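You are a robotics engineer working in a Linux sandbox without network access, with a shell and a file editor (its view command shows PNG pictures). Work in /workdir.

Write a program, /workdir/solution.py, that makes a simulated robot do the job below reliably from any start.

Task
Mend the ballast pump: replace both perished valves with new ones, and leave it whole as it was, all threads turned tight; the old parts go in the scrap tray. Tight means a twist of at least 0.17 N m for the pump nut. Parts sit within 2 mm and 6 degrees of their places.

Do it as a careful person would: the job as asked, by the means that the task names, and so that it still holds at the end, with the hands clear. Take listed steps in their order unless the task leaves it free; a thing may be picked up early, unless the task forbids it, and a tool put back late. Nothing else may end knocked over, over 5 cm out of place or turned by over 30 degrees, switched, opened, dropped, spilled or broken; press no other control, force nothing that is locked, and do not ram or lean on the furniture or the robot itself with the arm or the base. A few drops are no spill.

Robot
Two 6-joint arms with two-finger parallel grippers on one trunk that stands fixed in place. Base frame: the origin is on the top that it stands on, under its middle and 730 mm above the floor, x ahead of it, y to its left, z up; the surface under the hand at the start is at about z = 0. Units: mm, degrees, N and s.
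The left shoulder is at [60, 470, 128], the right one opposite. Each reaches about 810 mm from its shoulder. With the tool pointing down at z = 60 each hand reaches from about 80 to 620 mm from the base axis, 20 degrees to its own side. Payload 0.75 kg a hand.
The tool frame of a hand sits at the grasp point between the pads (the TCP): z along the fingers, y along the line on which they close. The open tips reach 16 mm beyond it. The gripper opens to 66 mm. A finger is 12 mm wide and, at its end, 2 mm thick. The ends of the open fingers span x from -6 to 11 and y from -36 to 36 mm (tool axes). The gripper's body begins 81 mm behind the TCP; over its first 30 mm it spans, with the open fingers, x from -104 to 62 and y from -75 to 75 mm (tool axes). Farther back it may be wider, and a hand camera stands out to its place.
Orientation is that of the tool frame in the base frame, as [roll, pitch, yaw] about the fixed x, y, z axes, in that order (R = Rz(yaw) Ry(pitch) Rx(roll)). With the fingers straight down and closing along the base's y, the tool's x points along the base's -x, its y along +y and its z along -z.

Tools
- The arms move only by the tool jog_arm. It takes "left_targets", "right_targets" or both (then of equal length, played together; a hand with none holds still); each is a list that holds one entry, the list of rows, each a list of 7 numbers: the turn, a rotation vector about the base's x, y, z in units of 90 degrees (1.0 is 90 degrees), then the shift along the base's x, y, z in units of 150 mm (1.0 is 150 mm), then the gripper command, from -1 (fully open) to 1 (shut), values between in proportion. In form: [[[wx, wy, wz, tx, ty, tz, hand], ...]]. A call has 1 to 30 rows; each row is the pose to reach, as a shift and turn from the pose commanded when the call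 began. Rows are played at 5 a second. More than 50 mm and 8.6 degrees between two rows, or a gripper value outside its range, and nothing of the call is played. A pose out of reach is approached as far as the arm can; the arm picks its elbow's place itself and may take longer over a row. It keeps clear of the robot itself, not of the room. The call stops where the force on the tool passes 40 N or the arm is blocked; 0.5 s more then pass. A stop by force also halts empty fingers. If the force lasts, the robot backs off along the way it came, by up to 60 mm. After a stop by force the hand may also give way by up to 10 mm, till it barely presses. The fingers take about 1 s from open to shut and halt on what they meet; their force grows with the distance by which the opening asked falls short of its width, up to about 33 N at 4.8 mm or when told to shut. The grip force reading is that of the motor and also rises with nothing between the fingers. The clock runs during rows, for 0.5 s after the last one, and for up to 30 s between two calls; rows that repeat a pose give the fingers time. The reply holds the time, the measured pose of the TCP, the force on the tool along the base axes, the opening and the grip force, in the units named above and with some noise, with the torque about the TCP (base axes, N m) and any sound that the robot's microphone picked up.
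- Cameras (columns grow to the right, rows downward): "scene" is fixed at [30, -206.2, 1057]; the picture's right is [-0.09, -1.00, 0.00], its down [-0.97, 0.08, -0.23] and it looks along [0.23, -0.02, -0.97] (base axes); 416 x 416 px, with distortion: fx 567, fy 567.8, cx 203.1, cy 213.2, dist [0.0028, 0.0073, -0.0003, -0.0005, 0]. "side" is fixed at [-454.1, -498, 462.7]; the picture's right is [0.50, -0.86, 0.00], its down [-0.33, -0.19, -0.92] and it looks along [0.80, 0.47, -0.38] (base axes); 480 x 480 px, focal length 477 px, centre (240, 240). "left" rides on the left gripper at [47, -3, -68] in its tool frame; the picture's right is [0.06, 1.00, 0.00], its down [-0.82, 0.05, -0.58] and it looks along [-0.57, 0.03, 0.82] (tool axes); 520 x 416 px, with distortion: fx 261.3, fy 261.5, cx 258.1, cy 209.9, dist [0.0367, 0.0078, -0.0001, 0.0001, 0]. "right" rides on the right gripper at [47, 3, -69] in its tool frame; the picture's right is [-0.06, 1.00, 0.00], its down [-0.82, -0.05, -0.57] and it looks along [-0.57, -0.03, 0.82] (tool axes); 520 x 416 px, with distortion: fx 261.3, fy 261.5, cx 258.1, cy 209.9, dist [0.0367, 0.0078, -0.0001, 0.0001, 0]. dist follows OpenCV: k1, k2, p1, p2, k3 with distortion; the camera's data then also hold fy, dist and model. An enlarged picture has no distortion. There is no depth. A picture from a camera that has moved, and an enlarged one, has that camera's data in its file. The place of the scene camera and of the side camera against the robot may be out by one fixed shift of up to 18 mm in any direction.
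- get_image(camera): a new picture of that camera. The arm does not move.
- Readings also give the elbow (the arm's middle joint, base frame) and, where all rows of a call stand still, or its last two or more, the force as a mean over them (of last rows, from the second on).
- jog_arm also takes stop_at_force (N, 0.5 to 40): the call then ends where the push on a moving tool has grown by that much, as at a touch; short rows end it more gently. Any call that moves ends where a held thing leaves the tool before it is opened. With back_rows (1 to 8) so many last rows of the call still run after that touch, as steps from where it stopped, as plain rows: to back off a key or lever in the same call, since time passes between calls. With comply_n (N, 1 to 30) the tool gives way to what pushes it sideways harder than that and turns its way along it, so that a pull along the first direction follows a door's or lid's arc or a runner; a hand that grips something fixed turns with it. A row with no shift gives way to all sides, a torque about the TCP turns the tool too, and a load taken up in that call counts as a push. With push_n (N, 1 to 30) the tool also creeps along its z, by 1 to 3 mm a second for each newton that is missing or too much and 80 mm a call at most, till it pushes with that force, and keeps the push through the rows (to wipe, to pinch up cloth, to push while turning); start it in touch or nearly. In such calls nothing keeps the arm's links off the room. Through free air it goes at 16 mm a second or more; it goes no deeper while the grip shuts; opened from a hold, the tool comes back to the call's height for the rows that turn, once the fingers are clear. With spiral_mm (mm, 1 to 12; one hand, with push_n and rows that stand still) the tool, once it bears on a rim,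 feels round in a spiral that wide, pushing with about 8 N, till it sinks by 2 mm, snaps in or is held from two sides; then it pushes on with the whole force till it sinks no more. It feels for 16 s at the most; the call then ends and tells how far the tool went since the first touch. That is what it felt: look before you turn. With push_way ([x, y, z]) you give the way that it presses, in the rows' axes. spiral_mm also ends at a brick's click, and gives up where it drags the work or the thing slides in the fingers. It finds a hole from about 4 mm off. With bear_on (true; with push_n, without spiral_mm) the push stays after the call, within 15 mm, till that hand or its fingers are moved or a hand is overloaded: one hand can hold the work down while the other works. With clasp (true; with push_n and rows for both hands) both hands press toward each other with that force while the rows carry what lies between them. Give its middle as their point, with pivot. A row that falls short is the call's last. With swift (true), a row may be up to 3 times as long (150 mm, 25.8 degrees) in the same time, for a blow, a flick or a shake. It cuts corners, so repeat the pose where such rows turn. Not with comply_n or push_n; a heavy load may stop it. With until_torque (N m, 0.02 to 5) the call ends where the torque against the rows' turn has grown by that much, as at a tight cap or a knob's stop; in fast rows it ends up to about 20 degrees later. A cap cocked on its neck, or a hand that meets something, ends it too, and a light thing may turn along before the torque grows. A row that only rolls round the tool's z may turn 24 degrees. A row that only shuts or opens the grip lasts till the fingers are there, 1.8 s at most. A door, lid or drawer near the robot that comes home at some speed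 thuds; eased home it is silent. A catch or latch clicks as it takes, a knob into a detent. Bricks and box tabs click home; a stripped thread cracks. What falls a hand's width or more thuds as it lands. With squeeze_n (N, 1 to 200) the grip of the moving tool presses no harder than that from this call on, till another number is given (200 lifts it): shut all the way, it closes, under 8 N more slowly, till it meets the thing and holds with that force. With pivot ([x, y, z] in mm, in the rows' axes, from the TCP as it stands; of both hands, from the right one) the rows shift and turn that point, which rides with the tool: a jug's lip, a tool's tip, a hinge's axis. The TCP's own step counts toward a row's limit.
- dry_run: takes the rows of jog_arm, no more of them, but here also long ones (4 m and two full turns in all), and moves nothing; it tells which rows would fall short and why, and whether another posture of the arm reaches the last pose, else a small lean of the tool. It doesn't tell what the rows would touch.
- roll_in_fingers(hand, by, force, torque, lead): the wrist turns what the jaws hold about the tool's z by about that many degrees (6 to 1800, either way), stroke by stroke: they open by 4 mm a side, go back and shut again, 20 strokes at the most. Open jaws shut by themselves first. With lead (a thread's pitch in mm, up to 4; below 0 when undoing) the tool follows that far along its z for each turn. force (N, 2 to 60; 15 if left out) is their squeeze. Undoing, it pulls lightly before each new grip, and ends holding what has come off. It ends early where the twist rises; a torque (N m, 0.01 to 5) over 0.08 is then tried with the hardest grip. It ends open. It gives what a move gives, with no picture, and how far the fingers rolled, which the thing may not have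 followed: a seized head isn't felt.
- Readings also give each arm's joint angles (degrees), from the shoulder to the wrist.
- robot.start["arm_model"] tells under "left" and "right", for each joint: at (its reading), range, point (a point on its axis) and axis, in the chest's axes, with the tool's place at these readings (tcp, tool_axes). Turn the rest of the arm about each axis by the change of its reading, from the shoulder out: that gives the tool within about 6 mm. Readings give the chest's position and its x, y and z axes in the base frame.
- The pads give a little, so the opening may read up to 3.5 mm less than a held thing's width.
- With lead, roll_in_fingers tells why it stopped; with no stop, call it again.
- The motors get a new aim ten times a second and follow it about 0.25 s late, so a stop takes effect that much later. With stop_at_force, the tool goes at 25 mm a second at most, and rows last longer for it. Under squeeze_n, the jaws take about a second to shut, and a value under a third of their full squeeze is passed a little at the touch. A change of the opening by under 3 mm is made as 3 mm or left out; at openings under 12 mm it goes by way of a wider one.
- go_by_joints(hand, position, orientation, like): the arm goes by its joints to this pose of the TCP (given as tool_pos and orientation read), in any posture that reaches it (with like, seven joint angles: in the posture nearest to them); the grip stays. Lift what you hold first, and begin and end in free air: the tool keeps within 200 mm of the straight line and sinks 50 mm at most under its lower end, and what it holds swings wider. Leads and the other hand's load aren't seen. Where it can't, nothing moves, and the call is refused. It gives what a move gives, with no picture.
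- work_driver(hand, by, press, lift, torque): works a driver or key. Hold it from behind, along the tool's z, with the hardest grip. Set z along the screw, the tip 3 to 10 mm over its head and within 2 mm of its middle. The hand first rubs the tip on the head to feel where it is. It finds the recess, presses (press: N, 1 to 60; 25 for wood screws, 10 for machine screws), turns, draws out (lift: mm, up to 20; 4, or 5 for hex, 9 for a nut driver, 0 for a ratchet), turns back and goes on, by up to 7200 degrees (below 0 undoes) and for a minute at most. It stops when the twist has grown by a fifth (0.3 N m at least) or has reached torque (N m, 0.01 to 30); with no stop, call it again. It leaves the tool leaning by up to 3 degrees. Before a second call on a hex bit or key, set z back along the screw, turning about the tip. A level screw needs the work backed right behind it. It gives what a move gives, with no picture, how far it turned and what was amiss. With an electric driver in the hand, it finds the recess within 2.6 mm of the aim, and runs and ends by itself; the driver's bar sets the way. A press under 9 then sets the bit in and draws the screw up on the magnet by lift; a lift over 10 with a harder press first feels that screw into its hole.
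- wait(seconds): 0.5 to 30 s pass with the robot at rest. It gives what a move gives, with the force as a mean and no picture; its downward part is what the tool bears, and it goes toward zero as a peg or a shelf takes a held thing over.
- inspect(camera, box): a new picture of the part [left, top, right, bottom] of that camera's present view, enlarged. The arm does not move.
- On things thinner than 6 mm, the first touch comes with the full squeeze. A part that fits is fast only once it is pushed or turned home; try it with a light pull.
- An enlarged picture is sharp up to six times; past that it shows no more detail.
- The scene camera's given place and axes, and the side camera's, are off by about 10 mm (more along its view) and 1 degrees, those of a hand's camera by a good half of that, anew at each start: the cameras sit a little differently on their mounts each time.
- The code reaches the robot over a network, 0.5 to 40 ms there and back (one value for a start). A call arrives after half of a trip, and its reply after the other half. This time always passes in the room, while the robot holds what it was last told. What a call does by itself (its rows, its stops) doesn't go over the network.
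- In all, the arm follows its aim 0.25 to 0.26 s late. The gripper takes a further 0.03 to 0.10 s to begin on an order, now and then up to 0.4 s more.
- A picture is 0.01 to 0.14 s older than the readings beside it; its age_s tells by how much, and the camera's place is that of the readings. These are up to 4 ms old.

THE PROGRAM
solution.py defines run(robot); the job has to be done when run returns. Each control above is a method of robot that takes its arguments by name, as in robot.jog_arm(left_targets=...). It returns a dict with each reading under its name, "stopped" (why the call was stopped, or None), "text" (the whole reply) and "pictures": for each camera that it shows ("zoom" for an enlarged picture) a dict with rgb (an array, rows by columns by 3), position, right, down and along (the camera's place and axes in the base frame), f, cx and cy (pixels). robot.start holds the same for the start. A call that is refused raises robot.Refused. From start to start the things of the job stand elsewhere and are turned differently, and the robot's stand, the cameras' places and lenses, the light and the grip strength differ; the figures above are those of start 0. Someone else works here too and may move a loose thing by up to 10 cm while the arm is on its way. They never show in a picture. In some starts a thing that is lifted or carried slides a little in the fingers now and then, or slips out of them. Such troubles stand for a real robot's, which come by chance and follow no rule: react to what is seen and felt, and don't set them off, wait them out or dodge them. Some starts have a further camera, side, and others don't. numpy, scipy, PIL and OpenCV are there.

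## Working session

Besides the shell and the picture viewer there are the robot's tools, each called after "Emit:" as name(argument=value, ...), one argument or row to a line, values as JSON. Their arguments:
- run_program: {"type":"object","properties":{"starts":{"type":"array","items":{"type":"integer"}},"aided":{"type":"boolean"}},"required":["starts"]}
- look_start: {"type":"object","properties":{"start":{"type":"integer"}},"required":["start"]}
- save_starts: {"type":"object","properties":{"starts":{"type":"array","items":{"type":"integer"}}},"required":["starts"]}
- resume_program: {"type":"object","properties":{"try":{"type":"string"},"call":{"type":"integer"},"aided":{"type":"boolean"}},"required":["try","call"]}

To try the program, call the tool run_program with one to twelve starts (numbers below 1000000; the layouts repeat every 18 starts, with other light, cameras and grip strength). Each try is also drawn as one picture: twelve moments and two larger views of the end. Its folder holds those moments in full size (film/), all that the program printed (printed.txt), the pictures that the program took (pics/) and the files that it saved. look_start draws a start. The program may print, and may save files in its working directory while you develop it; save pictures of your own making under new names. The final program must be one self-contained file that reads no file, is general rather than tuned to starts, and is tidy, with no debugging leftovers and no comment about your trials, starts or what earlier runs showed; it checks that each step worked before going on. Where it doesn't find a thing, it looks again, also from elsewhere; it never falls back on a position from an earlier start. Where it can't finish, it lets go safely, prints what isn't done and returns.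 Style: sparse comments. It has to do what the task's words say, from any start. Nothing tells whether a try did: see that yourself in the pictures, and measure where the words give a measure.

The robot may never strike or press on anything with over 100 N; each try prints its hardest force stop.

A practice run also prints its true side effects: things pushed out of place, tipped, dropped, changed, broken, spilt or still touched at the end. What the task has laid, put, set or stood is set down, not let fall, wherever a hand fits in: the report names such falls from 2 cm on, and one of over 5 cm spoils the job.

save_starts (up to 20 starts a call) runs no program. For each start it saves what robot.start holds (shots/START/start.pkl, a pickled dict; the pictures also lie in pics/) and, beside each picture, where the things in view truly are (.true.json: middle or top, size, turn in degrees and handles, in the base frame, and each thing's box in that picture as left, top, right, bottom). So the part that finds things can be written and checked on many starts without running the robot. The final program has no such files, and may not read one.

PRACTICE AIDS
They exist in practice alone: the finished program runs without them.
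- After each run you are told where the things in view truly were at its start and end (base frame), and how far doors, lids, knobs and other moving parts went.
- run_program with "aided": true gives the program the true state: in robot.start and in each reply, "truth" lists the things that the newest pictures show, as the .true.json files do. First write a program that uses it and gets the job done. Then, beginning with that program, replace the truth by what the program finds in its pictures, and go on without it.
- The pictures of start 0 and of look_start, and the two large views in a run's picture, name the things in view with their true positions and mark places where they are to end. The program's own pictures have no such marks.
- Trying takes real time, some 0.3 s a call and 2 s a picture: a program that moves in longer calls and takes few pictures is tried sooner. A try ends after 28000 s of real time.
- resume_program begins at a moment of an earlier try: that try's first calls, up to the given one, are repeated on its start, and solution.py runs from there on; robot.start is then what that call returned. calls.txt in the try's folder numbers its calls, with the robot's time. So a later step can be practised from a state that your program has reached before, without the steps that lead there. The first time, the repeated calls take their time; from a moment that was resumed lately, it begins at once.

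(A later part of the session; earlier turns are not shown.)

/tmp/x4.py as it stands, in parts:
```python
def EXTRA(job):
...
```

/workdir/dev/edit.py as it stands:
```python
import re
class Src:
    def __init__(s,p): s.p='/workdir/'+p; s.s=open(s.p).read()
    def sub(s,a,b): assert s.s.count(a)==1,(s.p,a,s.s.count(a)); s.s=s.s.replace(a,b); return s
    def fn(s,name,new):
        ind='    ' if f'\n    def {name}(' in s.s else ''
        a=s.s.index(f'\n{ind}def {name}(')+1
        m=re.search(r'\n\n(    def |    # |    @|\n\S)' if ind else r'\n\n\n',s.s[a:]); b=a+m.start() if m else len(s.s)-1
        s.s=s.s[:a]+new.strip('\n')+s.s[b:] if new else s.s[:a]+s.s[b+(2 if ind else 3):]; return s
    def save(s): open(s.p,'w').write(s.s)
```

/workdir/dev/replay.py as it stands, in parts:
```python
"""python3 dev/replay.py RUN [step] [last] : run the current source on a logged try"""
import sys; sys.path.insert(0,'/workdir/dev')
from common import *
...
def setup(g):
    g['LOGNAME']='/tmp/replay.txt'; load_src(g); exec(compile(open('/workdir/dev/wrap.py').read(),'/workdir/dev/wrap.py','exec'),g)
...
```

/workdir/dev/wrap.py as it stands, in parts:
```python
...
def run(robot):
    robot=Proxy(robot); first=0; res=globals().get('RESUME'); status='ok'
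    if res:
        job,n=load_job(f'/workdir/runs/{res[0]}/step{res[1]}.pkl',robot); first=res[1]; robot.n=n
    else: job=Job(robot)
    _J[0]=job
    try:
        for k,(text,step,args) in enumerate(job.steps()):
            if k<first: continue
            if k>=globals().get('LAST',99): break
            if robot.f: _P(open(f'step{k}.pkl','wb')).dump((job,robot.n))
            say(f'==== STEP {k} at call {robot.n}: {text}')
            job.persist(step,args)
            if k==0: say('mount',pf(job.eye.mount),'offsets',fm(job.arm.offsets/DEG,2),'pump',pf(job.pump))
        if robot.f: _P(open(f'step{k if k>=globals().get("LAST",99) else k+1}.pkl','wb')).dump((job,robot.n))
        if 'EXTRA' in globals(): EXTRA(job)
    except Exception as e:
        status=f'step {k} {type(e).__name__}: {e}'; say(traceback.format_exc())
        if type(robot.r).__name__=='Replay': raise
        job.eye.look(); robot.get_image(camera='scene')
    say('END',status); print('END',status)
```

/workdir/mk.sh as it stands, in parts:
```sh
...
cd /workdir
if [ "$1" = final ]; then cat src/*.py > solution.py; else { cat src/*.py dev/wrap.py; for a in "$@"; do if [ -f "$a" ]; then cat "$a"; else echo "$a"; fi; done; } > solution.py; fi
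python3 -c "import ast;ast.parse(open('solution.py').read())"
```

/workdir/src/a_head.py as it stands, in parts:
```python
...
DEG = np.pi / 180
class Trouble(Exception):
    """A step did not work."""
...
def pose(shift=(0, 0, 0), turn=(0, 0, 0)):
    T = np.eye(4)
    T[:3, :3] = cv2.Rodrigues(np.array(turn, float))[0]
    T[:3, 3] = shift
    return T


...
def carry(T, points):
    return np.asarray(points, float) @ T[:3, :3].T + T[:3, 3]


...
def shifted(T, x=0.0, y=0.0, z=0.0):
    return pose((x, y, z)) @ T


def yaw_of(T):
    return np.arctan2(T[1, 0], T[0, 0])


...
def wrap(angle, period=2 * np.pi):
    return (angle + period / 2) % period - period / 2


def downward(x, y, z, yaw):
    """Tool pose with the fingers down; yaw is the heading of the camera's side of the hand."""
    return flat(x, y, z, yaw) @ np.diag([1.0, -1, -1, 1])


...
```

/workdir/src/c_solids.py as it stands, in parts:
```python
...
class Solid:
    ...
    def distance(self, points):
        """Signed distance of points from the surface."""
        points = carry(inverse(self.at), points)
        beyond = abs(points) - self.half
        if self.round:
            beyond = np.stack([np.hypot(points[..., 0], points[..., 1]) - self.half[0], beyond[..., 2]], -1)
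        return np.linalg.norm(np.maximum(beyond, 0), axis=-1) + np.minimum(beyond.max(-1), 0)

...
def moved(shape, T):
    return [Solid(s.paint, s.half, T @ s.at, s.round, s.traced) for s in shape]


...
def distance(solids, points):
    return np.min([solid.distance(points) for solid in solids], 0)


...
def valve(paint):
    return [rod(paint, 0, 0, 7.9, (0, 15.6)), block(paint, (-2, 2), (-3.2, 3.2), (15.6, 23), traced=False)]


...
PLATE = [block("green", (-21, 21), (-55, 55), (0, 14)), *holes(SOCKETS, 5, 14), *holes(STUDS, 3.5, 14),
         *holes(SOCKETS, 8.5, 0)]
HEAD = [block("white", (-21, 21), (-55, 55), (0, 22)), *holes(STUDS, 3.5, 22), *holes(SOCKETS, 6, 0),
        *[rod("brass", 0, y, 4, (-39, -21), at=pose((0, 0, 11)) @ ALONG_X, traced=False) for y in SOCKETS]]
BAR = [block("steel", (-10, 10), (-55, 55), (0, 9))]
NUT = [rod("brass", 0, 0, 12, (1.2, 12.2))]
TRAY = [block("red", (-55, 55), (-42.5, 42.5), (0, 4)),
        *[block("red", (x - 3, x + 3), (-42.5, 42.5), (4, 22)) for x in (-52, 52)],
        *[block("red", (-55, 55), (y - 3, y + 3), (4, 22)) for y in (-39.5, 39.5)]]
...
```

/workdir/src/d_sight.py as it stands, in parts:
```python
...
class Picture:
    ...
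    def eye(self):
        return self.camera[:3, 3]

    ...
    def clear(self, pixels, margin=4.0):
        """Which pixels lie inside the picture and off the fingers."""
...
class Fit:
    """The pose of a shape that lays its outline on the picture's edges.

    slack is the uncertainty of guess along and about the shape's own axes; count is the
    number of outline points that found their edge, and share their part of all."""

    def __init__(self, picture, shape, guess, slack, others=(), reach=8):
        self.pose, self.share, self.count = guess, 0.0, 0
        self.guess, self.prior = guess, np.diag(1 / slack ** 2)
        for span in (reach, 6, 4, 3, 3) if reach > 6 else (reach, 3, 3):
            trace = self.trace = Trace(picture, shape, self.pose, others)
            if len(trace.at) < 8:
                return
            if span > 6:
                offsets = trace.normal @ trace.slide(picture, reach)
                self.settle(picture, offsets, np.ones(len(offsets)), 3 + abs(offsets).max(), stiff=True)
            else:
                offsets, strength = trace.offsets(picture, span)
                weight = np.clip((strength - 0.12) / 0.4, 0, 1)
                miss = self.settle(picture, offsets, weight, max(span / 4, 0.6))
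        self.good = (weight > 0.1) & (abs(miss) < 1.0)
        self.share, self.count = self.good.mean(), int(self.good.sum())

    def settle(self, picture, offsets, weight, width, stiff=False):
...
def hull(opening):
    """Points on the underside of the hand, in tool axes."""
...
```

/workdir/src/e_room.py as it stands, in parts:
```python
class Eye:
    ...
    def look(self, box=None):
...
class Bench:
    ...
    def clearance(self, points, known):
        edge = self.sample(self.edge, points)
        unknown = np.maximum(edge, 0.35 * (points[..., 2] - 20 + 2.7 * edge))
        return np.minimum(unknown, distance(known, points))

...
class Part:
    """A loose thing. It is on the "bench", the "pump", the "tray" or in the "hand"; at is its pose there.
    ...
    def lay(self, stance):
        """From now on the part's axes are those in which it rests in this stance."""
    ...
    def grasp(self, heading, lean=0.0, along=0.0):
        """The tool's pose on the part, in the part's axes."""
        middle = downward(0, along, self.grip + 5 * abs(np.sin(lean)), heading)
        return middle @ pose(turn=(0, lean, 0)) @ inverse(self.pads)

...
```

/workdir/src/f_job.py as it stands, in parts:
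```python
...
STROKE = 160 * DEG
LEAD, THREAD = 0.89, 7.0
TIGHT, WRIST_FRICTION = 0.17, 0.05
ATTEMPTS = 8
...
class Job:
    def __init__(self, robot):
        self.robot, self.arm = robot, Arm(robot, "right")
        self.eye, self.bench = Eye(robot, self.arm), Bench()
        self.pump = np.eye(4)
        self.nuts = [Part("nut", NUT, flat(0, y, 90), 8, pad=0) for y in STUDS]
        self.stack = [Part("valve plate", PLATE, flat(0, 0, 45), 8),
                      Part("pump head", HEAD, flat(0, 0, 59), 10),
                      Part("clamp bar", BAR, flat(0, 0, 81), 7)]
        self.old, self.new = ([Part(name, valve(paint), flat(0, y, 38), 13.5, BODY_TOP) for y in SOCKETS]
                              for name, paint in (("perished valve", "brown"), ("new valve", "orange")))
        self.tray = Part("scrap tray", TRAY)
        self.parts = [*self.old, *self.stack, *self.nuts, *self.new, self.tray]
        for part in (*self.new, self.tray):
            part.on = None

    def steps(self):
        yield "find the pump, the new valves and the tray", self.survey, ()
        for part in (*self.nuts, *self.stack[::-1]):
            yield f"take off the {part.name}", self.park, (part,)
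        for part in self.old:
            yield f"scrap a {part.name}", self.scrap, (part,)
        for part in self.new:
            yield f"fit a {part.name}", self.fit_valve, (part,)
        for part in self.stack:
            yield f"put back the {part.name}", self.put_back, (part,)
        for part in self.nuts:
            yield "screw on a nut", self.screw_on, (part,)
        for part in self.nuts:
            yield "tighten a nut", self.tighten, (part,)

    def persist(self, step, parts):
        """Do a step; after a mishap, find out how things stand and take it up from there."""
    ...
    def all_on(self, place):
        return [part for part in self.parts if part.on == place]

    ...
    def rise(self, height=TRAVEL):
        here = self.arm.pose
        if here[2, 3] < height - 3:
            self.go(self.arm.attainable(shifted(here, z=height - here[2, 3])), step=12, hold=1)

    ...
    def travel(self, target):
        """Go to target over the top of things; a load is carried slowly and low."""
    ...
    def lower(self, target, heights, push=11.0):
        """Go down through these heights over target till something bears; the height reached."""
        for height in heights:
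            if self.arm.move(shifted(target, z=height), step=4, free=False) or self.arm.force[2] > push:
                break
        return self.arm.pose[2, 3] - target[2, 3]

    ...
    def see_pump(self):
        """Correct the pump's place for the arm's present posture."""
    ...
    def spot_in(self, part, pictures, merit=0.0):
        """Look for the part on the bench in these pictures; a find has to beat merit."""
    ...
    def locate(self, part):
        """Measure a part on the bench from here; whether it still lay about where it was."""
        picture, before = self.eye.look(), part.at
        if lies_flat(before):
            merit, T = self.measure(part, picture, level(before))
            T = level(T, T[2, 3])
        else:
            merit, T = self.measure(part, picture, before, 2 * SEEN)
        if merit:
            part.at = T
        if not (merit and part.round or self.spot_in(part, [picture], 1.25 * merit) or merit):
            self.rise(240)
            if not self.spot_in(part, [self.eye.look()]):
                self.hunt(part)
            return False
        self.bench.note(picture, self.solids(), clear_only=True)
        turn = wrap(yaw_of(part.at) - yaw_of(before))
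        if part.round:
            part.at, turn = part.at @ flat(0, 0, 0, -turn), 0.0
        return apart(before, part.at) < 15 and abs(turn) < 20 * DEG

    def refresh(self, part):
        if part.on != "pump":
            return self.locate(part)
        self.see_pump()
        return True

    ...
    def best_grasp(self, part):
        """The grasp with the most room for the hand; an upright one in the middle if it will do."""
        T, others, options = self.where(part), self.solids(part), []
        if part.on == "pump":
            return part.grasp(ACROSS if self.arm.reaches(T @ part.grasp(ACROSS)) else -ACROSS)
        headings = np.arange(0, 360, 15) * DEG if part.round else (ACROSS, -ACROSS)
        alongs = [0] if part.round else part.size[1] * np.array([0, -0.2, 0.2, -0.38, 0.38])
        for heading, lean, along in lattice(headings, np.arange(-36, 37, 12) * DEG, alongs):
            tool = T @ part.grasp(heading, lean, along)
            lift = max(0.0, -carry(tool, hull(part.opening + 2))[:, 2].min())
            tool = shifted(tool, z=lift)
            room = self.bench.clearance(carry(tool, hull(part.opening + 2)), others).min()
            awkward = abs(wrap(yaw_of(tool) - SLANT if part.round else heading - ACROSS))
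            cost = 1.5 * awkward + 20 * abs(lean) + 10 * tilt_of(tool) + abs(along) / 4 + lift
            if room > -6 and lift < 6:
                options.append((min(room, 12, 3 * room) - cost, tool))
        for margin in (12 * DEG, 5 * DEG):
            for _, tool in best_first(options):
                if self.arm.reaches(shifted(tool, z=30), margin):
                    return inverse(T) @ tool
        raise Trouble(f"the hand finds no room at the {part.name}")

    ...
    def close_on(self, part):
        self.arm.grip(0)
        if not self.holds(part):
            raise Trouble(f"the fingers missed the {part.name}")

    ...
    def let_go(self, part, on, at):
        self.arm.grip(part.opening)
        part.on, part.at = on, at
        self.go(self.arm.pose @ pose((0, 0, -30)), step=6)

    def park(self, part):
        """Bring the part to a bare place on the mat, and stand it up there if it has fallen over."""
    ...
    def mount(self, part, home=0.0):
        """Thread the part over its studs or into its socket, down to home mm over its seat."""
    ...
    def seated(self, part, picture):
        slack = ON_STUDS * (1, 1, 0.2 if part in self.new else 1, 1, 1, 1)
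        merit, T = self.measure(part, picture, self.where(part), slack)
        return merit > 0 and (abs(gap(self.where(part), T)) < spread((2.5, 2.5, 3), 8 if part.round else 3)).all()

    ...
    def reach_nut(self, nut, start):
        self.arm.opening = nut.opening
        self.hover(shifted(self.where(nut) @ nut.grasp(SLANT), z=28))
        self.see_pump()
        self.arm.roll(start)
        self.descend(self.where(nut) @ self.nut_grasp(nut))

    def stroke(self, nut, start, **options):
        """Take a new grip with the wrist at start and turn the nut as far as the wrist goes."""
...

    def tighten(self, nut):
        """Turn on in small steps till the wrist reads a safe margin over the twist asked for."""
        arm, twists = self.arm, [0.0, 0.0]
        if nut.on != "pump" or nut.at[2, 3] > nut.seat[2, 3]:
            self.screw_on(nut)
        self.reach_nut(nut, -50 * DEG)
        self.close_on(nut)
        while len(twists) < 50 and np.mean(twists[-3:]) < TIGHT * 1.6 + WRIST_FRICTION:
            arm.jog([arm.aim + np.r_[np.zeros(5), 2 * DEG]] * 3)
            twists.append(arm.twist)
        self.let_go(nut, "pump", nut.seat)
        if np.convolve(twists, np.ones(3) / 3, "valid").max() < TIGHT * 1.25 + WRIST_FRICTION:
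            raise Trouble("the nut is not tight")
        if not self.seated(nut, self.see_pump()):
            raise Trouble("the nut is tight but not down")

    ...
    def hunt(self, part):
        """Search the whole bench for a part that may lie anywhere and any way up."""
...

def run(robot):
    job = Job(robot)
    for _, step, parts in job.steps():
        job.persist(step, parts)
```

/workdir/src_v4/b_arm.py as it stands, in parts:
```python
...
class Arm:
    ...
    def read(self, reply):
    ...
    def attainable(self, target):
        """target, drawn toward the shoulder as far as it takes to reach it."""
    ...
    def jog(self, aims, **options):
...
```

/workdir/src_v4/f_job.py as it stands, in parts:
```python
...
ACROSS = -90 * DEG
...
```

```bash
cd /workdir && cat > /tmp/ed1.py <<'EOF'
import sys; sys.path.insert(0,'/workdir/dev')
from edit import Src
d=Src('src/d_sight.py')
d.sub('''        self.share, self.count = self.good.mean(), int(self.good.sum())
''','''        if self.good.any() and np.linalg.norm(trace.normal[self.good].mean(0)) < 0.95:
            self.share, self.count = self.good.mean(), int(self.good.sum())
''').sub('''    number of outline points that found their edge, and share their part of all."""''',
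'''    number of outline points that found their edge, and share their part of all.
    A single straight edge counts for nothing."""''').save()
j=Src('src/f_job.py')
j.sub('''            self.rise(240)
            if not self.spot_in(part, [self.eye.look()]):
                self.hunt(part)
            return False
''','''            self.look_again(part)
            return False
''')
j.sub('''    def refresh(self, part):''','''    def look_again(self, part):
        """Find a part that has been moved: from higher up at first, then all over the bench."""
        above = downward(*part.at[:2, 3], 240, yaw_of(self.arm.pose))
        for back in (40, 130, -50):
            self.travel(self.arm.attainable(above @ pose((back, 0, 0))))
            if self.spot_in(part, [self.eye.look()]):
                return
        self.hunt(part)

    def refresh(self, part):''')
j.sub('''            room = self.bench.clearance(carry(tool, hull(part.opening + 2)), others).min()
''','''            points = carry(tool, hull(part.opening + 2))
            room = self.bench.clearance(points, others).min()
''').sub('''            if room > -6 and lift < 6:''','''            if room > -6 and lift < 6 and distance(moved(part.shape, T), points).min() > 2:''')
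j.fn('screw_on','''
    def wind(self, twist, steps):
        """Turn on in small steps till the wrist reads this twist; the most that it read."""
        arm, twists = self.arm, [0.0] * 3
        while len(twists) < steps and np.mean(twists[-3:]) < twist and arm.aim[5] < STROKE + 8 * DEG:
            arm.jog([arm.aim + np.r_[np.zeros(5), 2 * DEG]] * 3)
            twists.append(arm.twist)
        return np.convolve(twists, np.ones(3) / 3, "valid").max()

    def screw_on(self, nut):
        if nut.on != "pump":
            self.mount(nut, THREAD)
        self.reach_nut(nut, -STROKE)
        for _ in range(18):
            if self.stroke(nut, -STROKE, step=13 * DEG, until_torque=SNUG) and self.wind(SNUG, 16) >= SNUG:
                return self.let_go(nut, "pump", nut.seat)
        raise Trouble("the nut does not come down")
''')
j.fn('tighten','''
    def tighten(self, nut):
        """Turn the nut till the wrist reads a safe margin over the twist asked for."""
        if nut.on != "pump" or nut.at[2, 3] > nut.seat[2, 3] or nut in self.slack:
            self.screw_on(nut)
        self.reach_nut(nut, -50 * DEG)
        self.close_on(nut)
        twist = self.wind(TIGHT * 1.6 + WRIST_FRICTION, 50)
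        self.let_go(nut, "pump", nut.seat)
        if twist < TIGHT * 1.25 + WRIST_FRICTION:
            self.slack.append(nut)
            raise Trouble("the nut is not tight")
        if not self.seated(nut, self.see_pump()):
            raise Trouble("the nut is tight but not down")
''')
j.sub('''        self.tray = Part("scrap tray", TRAY)
''','''        self.tray = Part("scrap tray", TRAY)
        self.slack = []
''')
j.sub('TIGHT, WRIST_FRICTION = 0.17, 0.05','SNUG, TIGHT, WRIST_FRICTION = 0.13, 0.17, 0.05')
j.sub('''

def run(robot):
    job = Job(robot)
    for _, step, parts in job.steps():
        job.persist(step, parts)''','''
    def withdraw(self):
        """Put down what the hand may still hold, and take the hand clear."""
        for part in self.all_on("hand"):
            try:
                self.park(part)
            except (Trouble, self.robot.Refused):
                here = self.arm.pose
                self.lower(shifted(here, z=-here[2, 3]), np.arange(here[2, 3], 12, -4), push=8)
        if self.arm.opening == 0:
            self.arm.grip(self.arm.width + 12)
        self.rise(260)


def run(robot):
    job = Job(robot)
    steps = list(job.steps())
    for k, (_, step, parts) in enumerate(steps):
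        try:
            job.persist(step, parts)
        except Trouble as trouble:
            print(f"Stopped: {trouble}. Not done:", "; ".join(text for text, _, _ in steps[k:]))
            break
    try:
        job.withdraw()
    except (Trouble, robot.Refused) as trouble:
        print(f"The hand could not be taken clear: {trouble}")''')
j.save()
w=Src('dev/wrap.py')
w.sub("        if 'EXTRA' in globals(): EXTRA(job)\n","        if 'EXTRA' in globals(): EXTRA(job)\n        elif 'LAST' not in globals(): job.withdraw()\n").save()
EOF
python3 /tmp/ed1.py && ./mk.sh && python3 - <<'EOF'
import sys; sys.path.insert(0,'/workdir/dev')
from replay import *
g=globals(); setup(g)
# own clearance of the plain grasps
for name,form,grip,pad in (('nut',NUT,8,0),('plate',PLATE,8,3.3),('head',HEAD,10,3.3),('bar',BAR,7,3.3),('valve',valve('brown'),13.5,3.3)):
    p=Part(name,form,np.eye(4),grip,pad=pad)
    for st in p.stances+(['upside down'] if name=='nut' else []):
        p.lay(st)
        print(name,st,[round(distance(p.shape,carry(p.grasp(ACROSS,l*DEG,a),hull(p.opening+2))).min(),1) for l,a in((0,0),(24,0),(-24,0),(36,0),(0,22),(0,42))])
EOF
```

```text
nut upright [np.float64(6.7), np.float64(6.6), np.float64(7.0), np.float64(6.6), np.float64(10.5), np.float64(24.7)]
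nut on its side [np.float64(8.8), np.float64(8.6), np.float64(8.6), np.float64(8.6), np.float64(11.6), np.float64(27.7)]
nut upside down [np.float64(6.7), np.float64(6.6), np.float64(7.0), np.float64(6.6), np.float64(10.5), np.float64(24.7)]
plate upright [np.float64(8.6), np.float64(8.6), np.float64(8.6), np.float64(8.6), np.float64(8.6), np.float64(8.6)]
plate on edge [np.float64(8.6), np.float64(8.6), np.float64(8.6), np.float64(8.6), np.float64(8.5), np.float64(8.6)]
head upright [np.float64(4.7), np.float64(2.7), np.float64(4.3), np.float64(2.6), np.float64(0.8), np.float64(8.6)]
head on edge [np.float64(8.6), np.float64(8.6), np.float64(8.6), np.float64(8.6), np.float64(8.6), np.float64(8.6)]
bar upright [np.float64(8.6), np.float64(8.6), np.float64(8.6), np.float64(8.6), np.float64(8.6), np.float64(8.6)]
bar on edge [np.float64(8.6), np.float64(8.6), np.float64(8.6), np.float64(8.6), np.float64(8.6), np.float64(8.6)]
valve upright [np.float64(7.5), np.float64(6.9), np.float64(6.9), np.float64(6.7), np.float64(13.5), np.float64(29.9)]
valve on its side [np.float64(9.1), np.float64(8.6), np.float64(8.6), np.float64(8.9), np.float64(12.4), np.float64(24.8)]
```

Emit:
run_program(
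  starts=[8,11,2,5,13,14],
  aided=true,
)

```text
start 8: the program ran to its end; ended at 2079 s after 1353 calls; force stops 5, the hardest at 48 N; side effects: none; picture: runs/027_start8/film.png
truly, at the start (base frame, mm): new valve middle [144.0, -72.0, 12.0], turned 166.0 degrees; new valve middle [102.0, -138.0, 12.0], turned 94.0 degrees; valve plate middle [220.0, -100.0, 52.0], turned -90.0 degrees; pump head middle [212.0, -100.0, 70.0], turned -90.0 degrees; clamp bar middle [220.0, -100.0, 86.0], turned -90.0 degrees; pump nut middle [220.0, -55.0, 96.0], turned -90.0 degrees; pump nut middle [220.0, -145.0, 96.0], turned -90.0 degrees; scrap tray top [275.0, -347.0, 4.0], turned 165.0 degrees; large gear middle [240.0, 446.0, 38.0], turned -90.0 degrees; large gear middle [240.0, 524.0, 38.0], turned -90.0 degrees; gear holder middle [240.0, 485.0, 10.0], turned -90.0 degrees; scrap tray middle [275.0, -347.0, 11.0], turned -15.0 degrees; bearing bar middle [360.0, 290.0, 17.0], turned -90.0 degrees; bar rest middle [360.0, 310.0, 7.0], turned -90.0 degrees; leaflet middle [539.0, 320.0, 133.0], turned -90.0 degrees; leaflet middle [479.0, -251.0, 133.0], turned -85.0 degrees
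truly, at the end (base frame, mm): new valve middle [220.0, -83.0, 50.0], turned -91.0 degrees; new valve middle [220.0, -117.0, 50.0], turned 90.0 degrees; valve plate middle [220.0, -99.0, 52.0], turned -90.0 degrees; pump head middle [212.0, -99.0, 70.0], turned -90.0 degrees; clamp bar middle [219.0, -100.0, 85.0], turned -90.0 degrees; pump nut middle [220.0, -55.0, 96.0], turned 175.0 degrees; pump nut middle [220.0, -145.0, 96.0], turned -73.0 degrees; perished valve middle [255.0, -343.0, 16.0], turned 179.0 degrees; scrap tray top [275.0, -347.0, 4.0], turned 165.0 degrees; drive joint middle [275.0, 95.0, 15.0], turned -90.0 degrees; gearbox nut middle [207.0, 95.0, 7.0], turned -90.0 degrees; gearbox nut middle [145.0, 95.0, 7.0], turned -90.0 degrees; large gear middle [240.0, 446.0, 38.0], turned -90.0 degrees; drive joint middle [330.0, 95.0, 15.0], turned -90.0 degrees; large gear middle [240.0, 524.0, 38.0], turned -90.0 degrees; gear holder middle [240.0, 485.0, 10.0], turned -90.0 degrees
Mishap: the fingers met something
Mishap: the fingers met something
Mishap: the open fingers met something
Mishap: the fingers missed the nut
Mishap: the fingers missed the nut
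Mishap: the fingers missed the nut
Mishap: the fingers missed the nut
Mishap: the fingers met something
END ok

start 11: the program ran to its end; ended at 1411 s after 913 calls; force stops 7, the hardest at 52 N; side effects: pump nut is still touched; picture: runs/027_start11/film.png
truly, at the start (base frame, mm): new valve middle [131.0, -236.0, 12.0], turned 31.0 degrees; new valve middle [-10.0, -136.0, 12.0], turned -104.0 degrees; valve plate middle [220.0, -100.0, 52.0], turned -90.0 degrees; pump head middle [212.0, -100.0, 70.0], turned -90.0 degrees; clamp bar middle [220.0, -100.0, 86.0], turned -90.0 degrees; pump nut middle [220.0, -55.0, 96.0], turned -90.0 degrees; pump nut middle [220.0, -145.0, 96.0], turned -90.0 degrees; scrap tray top [238.0, -293.0, 4.0], turned 97.0 degrees; large gear middle [240.0, 446.0, 38.0], turned -90.0 degrees; large gear middle [240.0, 524.0, 38.0], turned -90.0 degrees; gear holder middle [240.0, 485.0, 10.0], turned -90.0 degrees; scrap tray middle [238.0, -293.0, 11.0], turned -83.0 degrees; leaflet middle [477.0, -181.0, 133.0], turned -87.0 degrees; bearing bar middle [360.0, 290.0, 17.0], turned -90.0 degrees; bar rest middle [360.0, 310.0, 7.0], turned -90.0 degrees; leaflet middle [539.0, 320.0, 133.0], turned -90.0 degrees
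truly, at the end (base frame, mm): new valve middle [220.0, -83.0, 50.0], turned 90.0 degrees; new valve middle [220.0, -117.0, 50.0], turned -91.0 degrees; valve plate middle [220.0, -99.0, 52.0], turned -90.0 degrees; pump head middle [212.0, -99.0, 70.0], turned -90.0 degrees; clamp bar middle [220.0, -99.0, 85.0], turned -90.0 degrees; pump nut middle [60.0, -269.0, 7.0], turned 97.0 degrees; pump nut middle [220.0, -145.0, 96.0], turned 39.0 degrees; perished valve middle [242.0, -313.0, 16.0], turned -90.0 degrees; perished valve middle [236.0, -273.0, 16.0], turned -90.0 degrees; scrap tray top [238.0, -293.0, 4.0], turned 97.0 degrees; scrap tray middle [238.0, -293.0, 11.0], turned -83.0 degrees; leaflet middle [477.0, -181.0, 133.0], turned -87.0 degrees; drive joint middle [275.0, 95.0, 15.0], turned -90.0 degrees; gearbox nut middle [207.0, 95.0, 7.0], turned -90.0 degrees; drive joint middle [330.0, 95.0, 15.0], turned -90.0 degrees; gearbox nut middle [145.0, 95.0, 7.0], turned -90.0 degrees
Mishap: the fingers missed the nut
Mishap: the fingers missed the nut
Mishap: the fingers missed the nut
Mishap: the fingers missed the nut
Mishap: row 1 steps farther than a row can; nothing moved
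Mishap: row 1 steps farther than a row can; nothing moved
Mishap: row 1 steps farther than a row can; nothing moved
Mishap: row 1 steps farther than a row can; nothing moved
END step 13 Trouble: it went wrong too often

start 2: the program ran to its end; ended at 1426 s after 930 calls; force stops 2, the hardest at 56 N; side effects: none; picture: runs/027_start2/film.png
truly, at the start (base frame, mm): new valve middle [312.0, -7.0, 12.0], turned -90.0 degrees; new valve middle [298.0, 33.0, 12.0], turned -105.0 degrees; valve plate middle [320.0, -100.0, 52.0], turned -90.0 degrees; pump head middle [312.0, -100.0, 70.0], turned -90.0 degrees; clamp bar middle [320.0, -100.0, 86.0], turned -90.0 degrees; pump nut middle [320.0, -55.0, 96.0], turned -90.0 degrees; pump nut middle [320.0, -145.0, 96.0], turned -90.0 degrees; scrap tray top [284.0, -240.0, 4.0], turned -20.0 degrees; large gear middle [340.0, 446.0, 38.0], turned -90.0 degrees; large gear middle [340.0, 524.0, 38.0], turned -90.0 degrees; gear holder middle [340.0, 485.0, 10.0], turned -90.0 degrees; leaflet middle [555.0, -276.0, 133.0], turned -80.0 degrees; scrap tray middle [284.0, -240.0, 11.0], turned 160.0 degrees; bar rest middle [460.0, 310.0, 7.0], turned -90.0 degrees; bearing bar middle [460.0, 290.0, 17.0], turned -90.0 degrees; bronze bush middle [235.0, 350.0, 8.0], turned -90.0 degrees
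truly, at the end (base frame, mm): new valve middle [320.0, -117.0, 50.0], turned -89.0 degrees; valve plate middle [320.0, -100.0, 52.0], turned -90.0 degrees; pump head middle [311.0, -100.0, 70.0], turned -90.0 degrees; clamp bar middle [320.0, -99.0, 85.0], turned -90.0 degrees; pump nut middle [320.0, -55.0, 96.0], turned 55.0 degrees; pump nut middle [320.0, -145.0, 96.0], turned 47.0 degrees; perished valve middle [267.0, -233.0, 16.0], turned -30.0 degrees; perished valve middle [302.0, -245.0, 16.0], turned 150.0 degrees; scrap tray top [284.0, -240.0, 4.0], turned -20.0 degrees; large gear middle [340.0, 446.0, 38.0], turned -90.0 degrees; large gear middle [340.0, 524.0, 38.0], turned -90.0 degrees; gear holder middle [340.0, 485.0, 10.0], turned -90.0 degrees; drive joint middle [375.0, 95.0, 15.0], turned -90.0 degrees; gearbox nut middle [307.0, 95.0, 7.0], turned -90.0 degrees; bar rest middle [460.0, 310.0, 7.0], turned -90.0 degrees; bearing bar middle [460.0, 290.0, 17.0], turned -90.0 degrees
Mishap: the fingers met something
Mishap: the fingers missed the nut
END ok

start 5: the program ran to its end; ended at 1868 s after 1224 calls; force stops 6, the hardest at 59 N; side effects: none; picture: runs/027_start5/film.png
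truly, at the start (base frame, mm): new valve middle [252.0, 28.0, 12.0], turned 114.0 degrees; new valve middle [184.0, -264.0, 12.0], turned 17.0 degrees; valve plate middle [220.0, -100.0, 52.0], turned -90.0 degrees; pump head middle [212.0, -100.0, 70.0], turned -90.0 degrees; clamp bar middle [220.0, -100.0, 86.0], turned -90.0 degrees; pump nut middle [220.0, -55.0, 96.0], turned -90.0 degrees; pump nut middle [220.0, -145.0, 96.0], turned -90.0 degrees; scrap tray top [300.0, -314.0, 4.0], turned -142.0 degrees; leaflet middle [539.0, 320.0, 133.0], turned -90.0 degrees; scrap tray middle [300.0, -314.0, 11.0], turned 38.0 degrees; large gear middle [240.0, 446.0, 38.0], turned -90.0 degrees; large gear middle [240.0, 524.0, 38.0], turned -90.0 degrees; leaflet middle [492.0, -213.0, 133.0], turned -88.0 degrees; gear holder middle [240.0, 485.0, 10.0], turned -90.0 degrees; bearing bar middle [360.0, 290.0, 17.0], turned -90.0 degrees; bar rest middle [360.0, 310.0, 7.0], turned -90.0 degrees
truly, at the end (base frame, mm): new valve middle [220.0, -117.0, 50.0], turned 91.0 degrees; new valve middle [220.0, -83.0, 50.0], turned 89.0 degrees; valve plate middle [220.0, -99.0, 52.0], turned -90.0 degrees; pump head middle [211.0, -100.0, 70.0], turned -90.0 degrees; clamp bar middle [220.0, -100.0, 85.0], turned -90.0 degrees; pump nut middle [220.0, -55.0, 96.0], turned 43.0 degrees; pump nut middle [220.0, -145.0, 96.0], turned 1.0 degrees; perished valve middle [316.0, -299.0, 16.0], turned 0.0 degrees; scrap tray top [300.0, -313.0, 4.0], turned -142.0 degrees; drive joint middle [275.0, 95.0, 15.0], turned -90.0 degrees; gearbox nut middle [207.0, 95.0, 7.0], turned -90.0 degrees; leaflet middle [539.0, 320.0, 133.0], turned -90.0 degrees; gearbox nut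 middle [145.0, 95.0, 7.0], turned -90.0 degrees; drive joint middle [330.0, 95.0, 15.0], turned -90.0 degrees; large gear middle [240.0, 446.0, 38.0], turned -90.0 degrees; large gear middle [240.0, 524.0, 38.0], turned -90.0 degrees
Mishap: the fingers missed the nut
Mishap: the fingers missed the nut
Mishap: the arm was stopped: stopped in row 5 (right hand): the force on the tool passed its limit at 43 N (the readings are from after the stop); the commanded pose is now the measured one
Mishap: the open fingers met something
Mishap: the fingers missed the nut
Mishap: the fingers missed the nut
END ok

start 13: the program ran to its end; ended at 1034 s after 671 calls; force stops 0; side effects: none; picture: runs/027_start13/film.png
truly, at the start (base frame, mm): new valve middle [217.0, -302.0, 12.0], turned -103.0 degrees; new valve middle [200.0, -173.0, 12.0], turned 131.0 degrees; valve plate middle [320.0, -100.0, 52.0], turned -90.0 degrees; pump head middle [312.0, -100.0, 70.0], turned -90.0 degrees; clamp bar middle [320.0, -100.0, 86.0], turned -90.0 degrees; pump nut middle [320.0, -55.0, 96.0], turned -90.0 degrees; pump nut middle [320.0, -145.0, 96.0], turned -90.0 degrees; scrap tray top [299.0, -272.0, 4.0], turned 73.0 degrees; large gear middle [340.0, 446.0, 38.0], turned -90.0 degrees; large gear middle [340.0, 524.0, 38.0], turned -90.0 degrees; gear holder middle [340.0, 485.0, 10.0], turned -90.0 degrees; scrap tray middle [299.0, -272.0, 11.0], turned -107.0 degrees; bar rest middle [460.0, 310.0, 7.0], turned -90.0 degrees; bearing bar middle [460.0, 290.0, 17.0], turned -90.0 degrees; bronze bush middle [235.0, 350.0, 8.0], turned -90.0 degrees; leaflet middle [639.0, 320.0, 133.0], turned -90.0 degrees
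truly, at the end (base frame, mm): new valve middle [320.0, -117.0, 50.0], turned -90.0 degrees; new valve middle [320.0, -83.0, 50.0], turned 91.0 degrees; valve plate middle [320.0, -100.0, 52.0], turned -90.0 degrees; pump head middle [311.0, -99.0, 70.0], turned -90.0 degrees; clamp bar middle [125.0, -188.0, 5.0], turned -114.0 degrees; pump nut middle [98.0, -113.0, 7.0], turned 102.0 degrees; pump nut middle [205.0, -236.0, 7.0], turned 129.0 degrees; perished valve middle [306.0, -252.0, 16.0], turned 106.0 degrees; perished valve middle [292.0, -291.0, 16.0], turned -109.0 degrees; scrap tray top [299.0, -272.0, 4.0], turned 73.0 degrees; scrap tray middle [299.0, -272.0, 11.0], turned -107.0 degrees; large gear middle [340.0, 446.0, 38.0], turned -90.0 degrees; large gear middle [340.0, 524.0, 38.0], turned -90.0 degrees; gear holder middle [340.0, 485.0, 10.0], turned -90.0 degrees; bar rest middle [460.0, 310.0, 7.0], turned -90.0 degrees; bearing bar middle [460.0, 290.0, 17.0], turned -90.0 degrees
Mishap: the arm was stopped: stopped in row 4 (right hand): the held thing left the tool; the commanded pose is now the measured one
Mishap: a pose is out of reach
Mishap: a pose is out of reach
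Mishap: a pose is out of reach
Mishap: a pose is out of reach
Mishap: a pose is out of reach
Mishap: a pose is out of reach
Mishap: a pose is out of reach
END step 12 Trouble: it went wrong too often

start 14: the program ran to its end; ended at 1694 s after 1099 calls; force stops 6, the hardest at 55 N; side effects: pump does not stay where it was left; picture: runs/027_start14/film.png
truly, at the start (base frame, mm): new valve middle [150.0, -49.0, 12.0], turned -178.0 degrees; new valve middle [322.0, -277.0, 12.0], turned -178.0 degrees; valve plate middle [220.0, -100.0, 52.0], turned -90.0 degrees; pump head middle [212.0, -100.0, 70.0], turned -90.0 degrees; clamp bar middle [220.0, -100.0, 86.0], turned -90.0 degrees; pump nut middle [220.0, -55.0, 96.0], turned -90.0 degrees; pump nut middle [220.0, -145.0, 96.0], turned -90.0 degrees; scrap tray top [240.0, -296.0, 4.0], turned 79.0 degrees; large gear middle [240.0, 446.0, 38.0], turned -90.0 degrees; large gear middle [240.0, 524.0, 38.0], turned -90.0 degrees; gear holder middle [240.0, 485.0, 10.0], turned -90.0 degrees; leaflet middle [467.0, -282.0, 133.0], turned -87.0 degrees; scrap tray middle [240.0, -296.0, 11.0], turned -101.0 degrees; bearing bar middle [360.0, 290.0, 17.0], turned -90.0 degrees; beacon mast middle [272.0, -607.0, 31.0], turned -90.0 degrees; bar rest middle [360.0, 310.0, 7.0], turned -90.0 degrees
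truly, at the end (base frame, mm): new valve middle [220.0, -83.0, 50.0], turned 91.0 degrees; new valve middle [220.0, -117.0, 50.0], turned 89.0 degrees; valve plate middle [220.0, -99.0, 52.0], turned -90.0 degrees; pump head middle [211.0, -100.0, 70.0], turned -90.0 degrees; clamp bar middle [220.0, -100.0, 85.0], turned -90.0 degrees; pump nut middle [220.0, -55.0, 96.0], turned 45.0 degrees; pump nut middle [220.0, -145.0, 96.0], turned 104.0 degrees; perished valve middle [237.0, -316.0, 16.0], turned -89.0 degrees; perished valve middle [243.0, -277.0, 16.0], turned -89.0 degrees; scrap tray top [240.0, -296.0, 4.0], turned 79.0 degrees; drive joint middle [275.0, 95.0, 15.0], turned -90.0 degrees; gearbox nut middle [207.0, 95.0, 7.0], turned -90.0 degrees; drive joint middle [330.0, 95.0, 15.0], turned -90.0 degrees; gearbox nut middle [145.0, 95.0, 7.0], turned -90.0 degrees; scrap tray middle [240.0, -296.0, 11.0], turned -101.0 degrees; bronze bush middle [135.0, 185.0, 8.0], turned -90.0 degrees
Mishap: the fingers missed the nut
Mishap: the fingers missed the nut
Mishap: the fingers missed the nut
Mishap: row 1 steps farther than a row can; nothing moved
Mishap: row 1 steps farther than a row can; nothing moved
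Mishap: row 1 steps farther than a row can; nothing moved
Mishap: row 1 steps farther than a row can; nothing moved
Mishap: row 1 steps farther than a row can; nothing moved
Mishap: row 1 steps farther than a row can; nothing moved
Mishap: row 1 steps farther than a row can; nothing moved
END step 14 Trouble: it went wrong too often
```

```bash
cd /workdir && python3 dev/stats.py 027 | cut -c1-210
```

```text
027_start11 END step 13 Trouble: it went wrong too often | tries 8:1 9:1 10:1 11:1 12:1 13:1 | bills 5 Fz 23.1
      [13] #631 ); the commanded pose is now the measured one
      [13] #652 l; the commanded pose is now the measured one
      [13] #668 ); the commanded pose is now the measured one
      [13] the fingers missed the nut
      [13] EXAM #685 nut near [220 -145 89] -> ('upright', 'pump', '[220.1 -144.9 96.1] t[-0.0 0.0] y-0.1') [([60.0, -269.0, 7.0], 97.0, 0), ([220.0, -145.0, 96.0], 45.0, 0)] cpu 9
      [13] #700 l; the commanded pose is now the measured one
      [13] #721 l; the commanded pose is now the measured one
      [13] #738 ); the commanded pose is now the measured one
      [13] the fingers missed the nut
      [13] #740 ); the commanded pose is now the measured one
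      [13] EXAM #755 nut near [220 -145 90] -> ('upright', 'pump', '[220.2 -144.7 96.5] t[0.0 0.1] y-0.0') [([60.0, -269.0, 7.0], 97.0, 0), ([220.0, -145.0, 96.0], 45.0, 0)] cpu 8
      [13] #771 l; the commanded pose is now the measured one
      [13] #787 ); the commanded pose is now the measured one
      [13] the fingers missed the nut
      [13] EXAM #804 nut near [220 -144 90] -> ('upright', 'pump', '[220.0 -144.5 96.3] t[0.0 0.1] y-0.1') [([60.0, -269.0, 7.0], 97.0, 0), ([220.0, -145.0, 96.0], 39.0, 0)] cpu 8
      [13] #821 l; the commanded pose is now the measured one
      [13] the fingers missed the nut
      [13] #839 ); the commanded pose is now the measured one
      [13] EXAM #855 nut near [220 -145 90] -> ('upright', 'pump', '[220.3 -144.9 96.3] t[0.0 0.1] y-0.0') [([60.0, -269.0, 7.0], 97.0, 0), ([220.0, -145.0, 96.0], 39.0, 0)] cpu 8
      [13] #868 l; the commanded pose is now the measured one
      [13] #889 l; the commanded pose is now the measured one
      [13] #907 ); the commanded pose is now the measured one
027_start13 END step 12 Trouble: it went wrong too often | tries 8:1 9:1 10:1 11:1 12:0 | bills 6 Fz 16.3
      [5] SLID valve plate #285 [-0.1 -0.0 6.3 0.0 -0.1 0.1] [-0.1 -0.0 6.3]
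      [10] SLID valve plate #507 [0.3 -0.0 6.0 0.0 -0.4 0.1] [0.2 -0.0 6.0]
      [12] #587 l; the commanded pose is now the measured one
      [12] the arm was stopped: stopped in row 4 (right hand): the held thing left the tool; the commanded pose is now the measured one
      [12] a pose is out of reach
      [12] a pose is out of reach
      [12] a pose is out of reach
      [12] a pose is out of reach
      [12] a pose is out of reach
      [12] a pose is out of reach
      [12] a pose is out of reach
027_start14 END step 14 Trouble: it went wrong too often | tries 8:1 9:1 10:1 11:1 12:1 13:1 14:1 | bills 3 Fz 18.0
      [12] moved clamp bar upright bench [74.4 -45.4 0.0] t[0.0 0.0] y-60.3 Fa
      [12] SLID clamp bar #574 [-0.8 0.2 1.6 0.0 -3.0 0.0] [-2.3 0.2 3.8]
      [13] #758 l; the commanded pose is now the measured one
      [13] #775 ); the commanded pose is now the measured one
      [13] the fingers missed the nut
      [13] #777 ); the commanded pose is now the measured one
      [13] EXAM #792 nut near [232 -151 89] -> ('upright', 'pump', '[231.6 -150.9 95.8] t[-0.2 0.0] y-1.0') [([62.0, -253.0, 7.0], 96.0, 0), ([220.0, -145.0, 96.0], 116.0, 0)] cpu 8
      [13] #810 l; the commanded pose is now the measured one
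      [13] #831 l; the commanded pose is now the measured one
      [13] #847 ); the commanded pose is now the measured one
      [13] the fingers missed the nut
      [13] EXAM #864 nut near [231 -151 89] -> ('upright', 'pump', '[231.4 -150.8 95.7] t[-0.3 0.1] y-1.0') [([62.0, -253.0, 7.0], 96.0, 0), ([220.0, -145.0, 96.0], 104.0, 0)] cpu 8
      [13] #881 l; the commanded pose is now the measured one
      [14] #1004 ); the commanded pose is now the measured one
      [14] #1021 ); the commanded pose is now the measured one
      [14] the fingers missed the nut
      [14] EXAM #1038 nut near [233 -61 89] -> ('upright', 'pump', '[233.2 -61.0 96.1] t[-0.3 -0.0] y-1.2') [([220.0, -55.0, 96.0], 53.0, 0), ([220.0, -145.0, 96.0], 104.0, 0)] cpu 9
      [14] #1052 l; the commanded pose is now the measured one
      [14] #1072 l; the commanded pose is now the measured one
      [14] #1090 ); the commanded pose is now the measured one
027_start2 END ok | tries 8:1 8:1 9:1 10:1 11:1 12:1 13:1 14:1 0.33/5 0.33/16 | bills 5 Fz 27.1
      [8] the fingers met something
      [8] EXAM #408 new valve near [309 -114 38] -> ('upright', 'pump', '[308.7 -113.6 48.2] t[-0.2 0.1] y0.1') [([312.0, -7.0, 12.0], -90.0, 0), ([320.0, -116.0, 50.0], -83.0, 0)] cpu 9
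      [13] #721 l; the commanded pose is now the measured one
      [13] #738 ); the commanded pose is now the measured one
      [13] the fingers missed the nut
      [13] #740 ); the commanded pose is now the measured one
      [13] EXAM #756 nut near [309 -142 90] -> ('upright', 'pump', '[308.6 -141.7 96.4] t[-0.1 -0.1] y0.2') [([238.0, -308.0, 7.0], 98.0, 0), ([320.0, -145.0, 96.0], 52.0, 0)] cpu 10
      [13] #771 l; the commanded pose is now the measured one
027_start5 END ok | tries 8:2 9:2 10:1 11:1 12:1 13:1 14:1 0.36/10 0.34/13 | bills 6 Fz 22.2
      [12] SLID clamp bar #649 [-2.6 -0.0 -0.3 0.0 -0.2 0.2] [-2.7 0.0 -0.3]
      [13] #764 l; the commanded pose is now the measured one
      [13] #785 l; the commanded pose is now the measured one
      [13] #801 ); the commanded pose is now the measured one
      [13] the fingers missed the nut
      [13] EXAM #819 nut near [222 -144 89] -> ('upright', 'pump', '[221.9 -144.1 95.9] t[-0.2 0.1] y0.1') [([93.0, -269.0, 7.0], 93.0, 0), ([220.0, -145.0, 96.0], 1.0, 0)] cpu 8
      [13] #837 l; the commanded pose is now the measured one
      [13] the fingers missed the nut
      [13] #855 ); the commanded pose is now the measured one
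      [13] #856 ); the commanded pose is now the measured one
      [13] the arm was stopped: stopped in row 5 (right hand): the force on the tool passed its limit at 43 N (the readings are from after the stop); the commanded pose is now the measured one
      [13] EXAM #873 nut near [222 -144 89] -> ('upright', 'pump', '[222.3 -144.0 96.0] t[-0.2 0.1] y0.2') [([93.0, -269.0, 7.0], 93.0, 0), ([220.0, -145.0, 96.0], 2.0, 0)] cpu 8
      [13] #891 l; the commanded pose is now the measured one
      [14] #1004 ); the commanded pose is now the measured one
      [14] the open fingers met something
      [14] EXAM #1018 nut near [222 -54 92] -> ('upright', 'pump', '[222.1 -54.5 98.8] t[-0.2 -0.1] y-0.3') [([220.0, -55.0, 98.0], -45.0, 0), ([220.0, -145.0, 96.0], 2.0, 0)] cpu 8
      [14] #1045 l; the commanded pose is now the measured one
      [14] #1061 ); the commanded pose is now the measured one
      [14] the fingers missed the nut
      [14] EXAM #1078 nut near [222 -55 90] -> ('upright', 'pump', '[222.1 -54.7 96.4] t[-0.2 -0.1] y-0.1') [([220.0, -55.0, 96.0], 50.0, 0), ([220.0, -145.0, 96.0], 2.0, 0)] cpu 9
      [14] #1095 l; the commanded pose is now the measured one
      [14] #1115 l; the commanded pose is now the measured one
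      [14] #1131 ); the commanded pose is now the measured one
      [14] the fingers missed the nut
      [14] EXAM #1149 nut near [222 -54 89] -> ('upright', 'pump', '[222.0 -54.3 96.1] t[-0.3 0.1] y-0.1') [([220.0, -55.0, 96.0], 46.0, 0), ([220.0, -145.0, 96.0], 2.0, 0)] cpu 8
027_start8 END ok | tries 8:1 9:2 10:1 10:1 10:1 11:1 12:1 13:1 14:1 0.35/4 0.00/0 0.33/7 | bills 4 Fz 20.0
      [10] the fingers met something
      [10] EXAM #515 valve plate near [324 21 -1] -> ('upright', 'bench', '[324.7 20.2 7.0] t[0.0 0.0] y60.4') [([339.0, 15.0, 7.0], -31.0, 0)] cpu 11
      [10] the fingers met something
      [10] EXAM #540 valve plate near [324 21 -1] -> ('upright', 'bench', '[324.9 20.3 7.0] t[0.0 0.0] y60.3') [([339.0, 15.0, 7.0], -31.0, 0)] cpu 11
      [13] #812 l; the commanded pose is now the measured one
      [13] #827 ); the commanded pose is now the measured one
      [13] the open fingers met something
      [13] EXAM #842 nut near [208 -141 90] -> ('upright', 'pump', '[207.9 -140.9 96.3] t[-0.1 -0.0] y0.7') [([160.0, 17.0, 7.0], 148.0, 0), ([220.0, -145.0, 96.0], -56.0, 0)] cpu 8
      [13] #855 l; the commanded pose is now the measured one
      [13] #872 ); the commanded pose is now the measured one
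      [13] the fingers missed the nut
      [13] EXAM #891 nut near [208 -141 90] -> ('upright', 'pump', '[207.7 -140.6 96.4] t[-0.2 0.1] y0.7') [([160.0, 17.0, 7.0], 148.0, 0), ([220.0, -145.0, 96.0], -55.0, 0)] cpu 8
      [13] #906 l; the commanded pose is now the measured one
      [13] #928 l; the commanded pose is now the measured one
      [13] #948 l; the commanded pose is now the measured one
      [13] #967 l; the commanded pose is now the measured one
      [13] #984 ); the commanded pose is now the measured one
      [13] the fingers missed the nut
      [13] EXAM #1002 nut near [208 -141 90] -> ('upright', 'pump', '[207.8 -140.6 96.6] t[-0.2 0.1] y0.7') [([160.0, 17.0, 7.0], 148.0, 0), ([220.0, -145.0, 96.0], -72.0, 0)] cpu 9
      [13] #1018 l; the commanded pose is now the measured one
      [13] #1037 l; the commanded pose is now the measured one
      [13] #1053 ); the commanded pose is now the measured one
      [13] the fingers missed the nut
      [13] EXAM #1071 nut near [208 -141 90] -> ('upright', 'pump', '[207.7 -140.6 96.6] t[-0.1 0.0] y0.7') [([160.0, 17.0, 7.0], 148.0, 0), ([220.0, -145.0, 96.0], -72.0, 0)] cpu 9
      [14] moved nut upright bench [99.3 -49.3 0.0] t[0.0 -0.0] y-113.5 False 
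      [14] #1192 l; the commanded pose is now the measured one
      [14] #1213 l; the commanded pose is now the measured one
      [14] #1233 l; the commanded pose is now the measured one
      [14] #1250 ); the commanded pose is now the measured one
      [14] the fingers missed the nut
      [14] EXAM #1268 nut near [207 -51 90] -> ('upright', 'pump', '[206.7 -51.2 96.6] t[-0.1 -0.1] y0.7') [([220.0, -55.0, 96.0], 177.0, 0), ([220.0, -145.0, 96.0], -72.0, 0)] cpu 7
      [16] the fingers met something
      [16] EXAM #1330 nut near [207 -51 90] -> ('upright', 'pump', '[206.6 -50.8 96.7] t[-0.1 0.0] y0.6') [([220.0, -55.0, 96.0], 177.0, 0), ([220.0, -145.0, 96.0], -73.0, 0)] cpu 8
```

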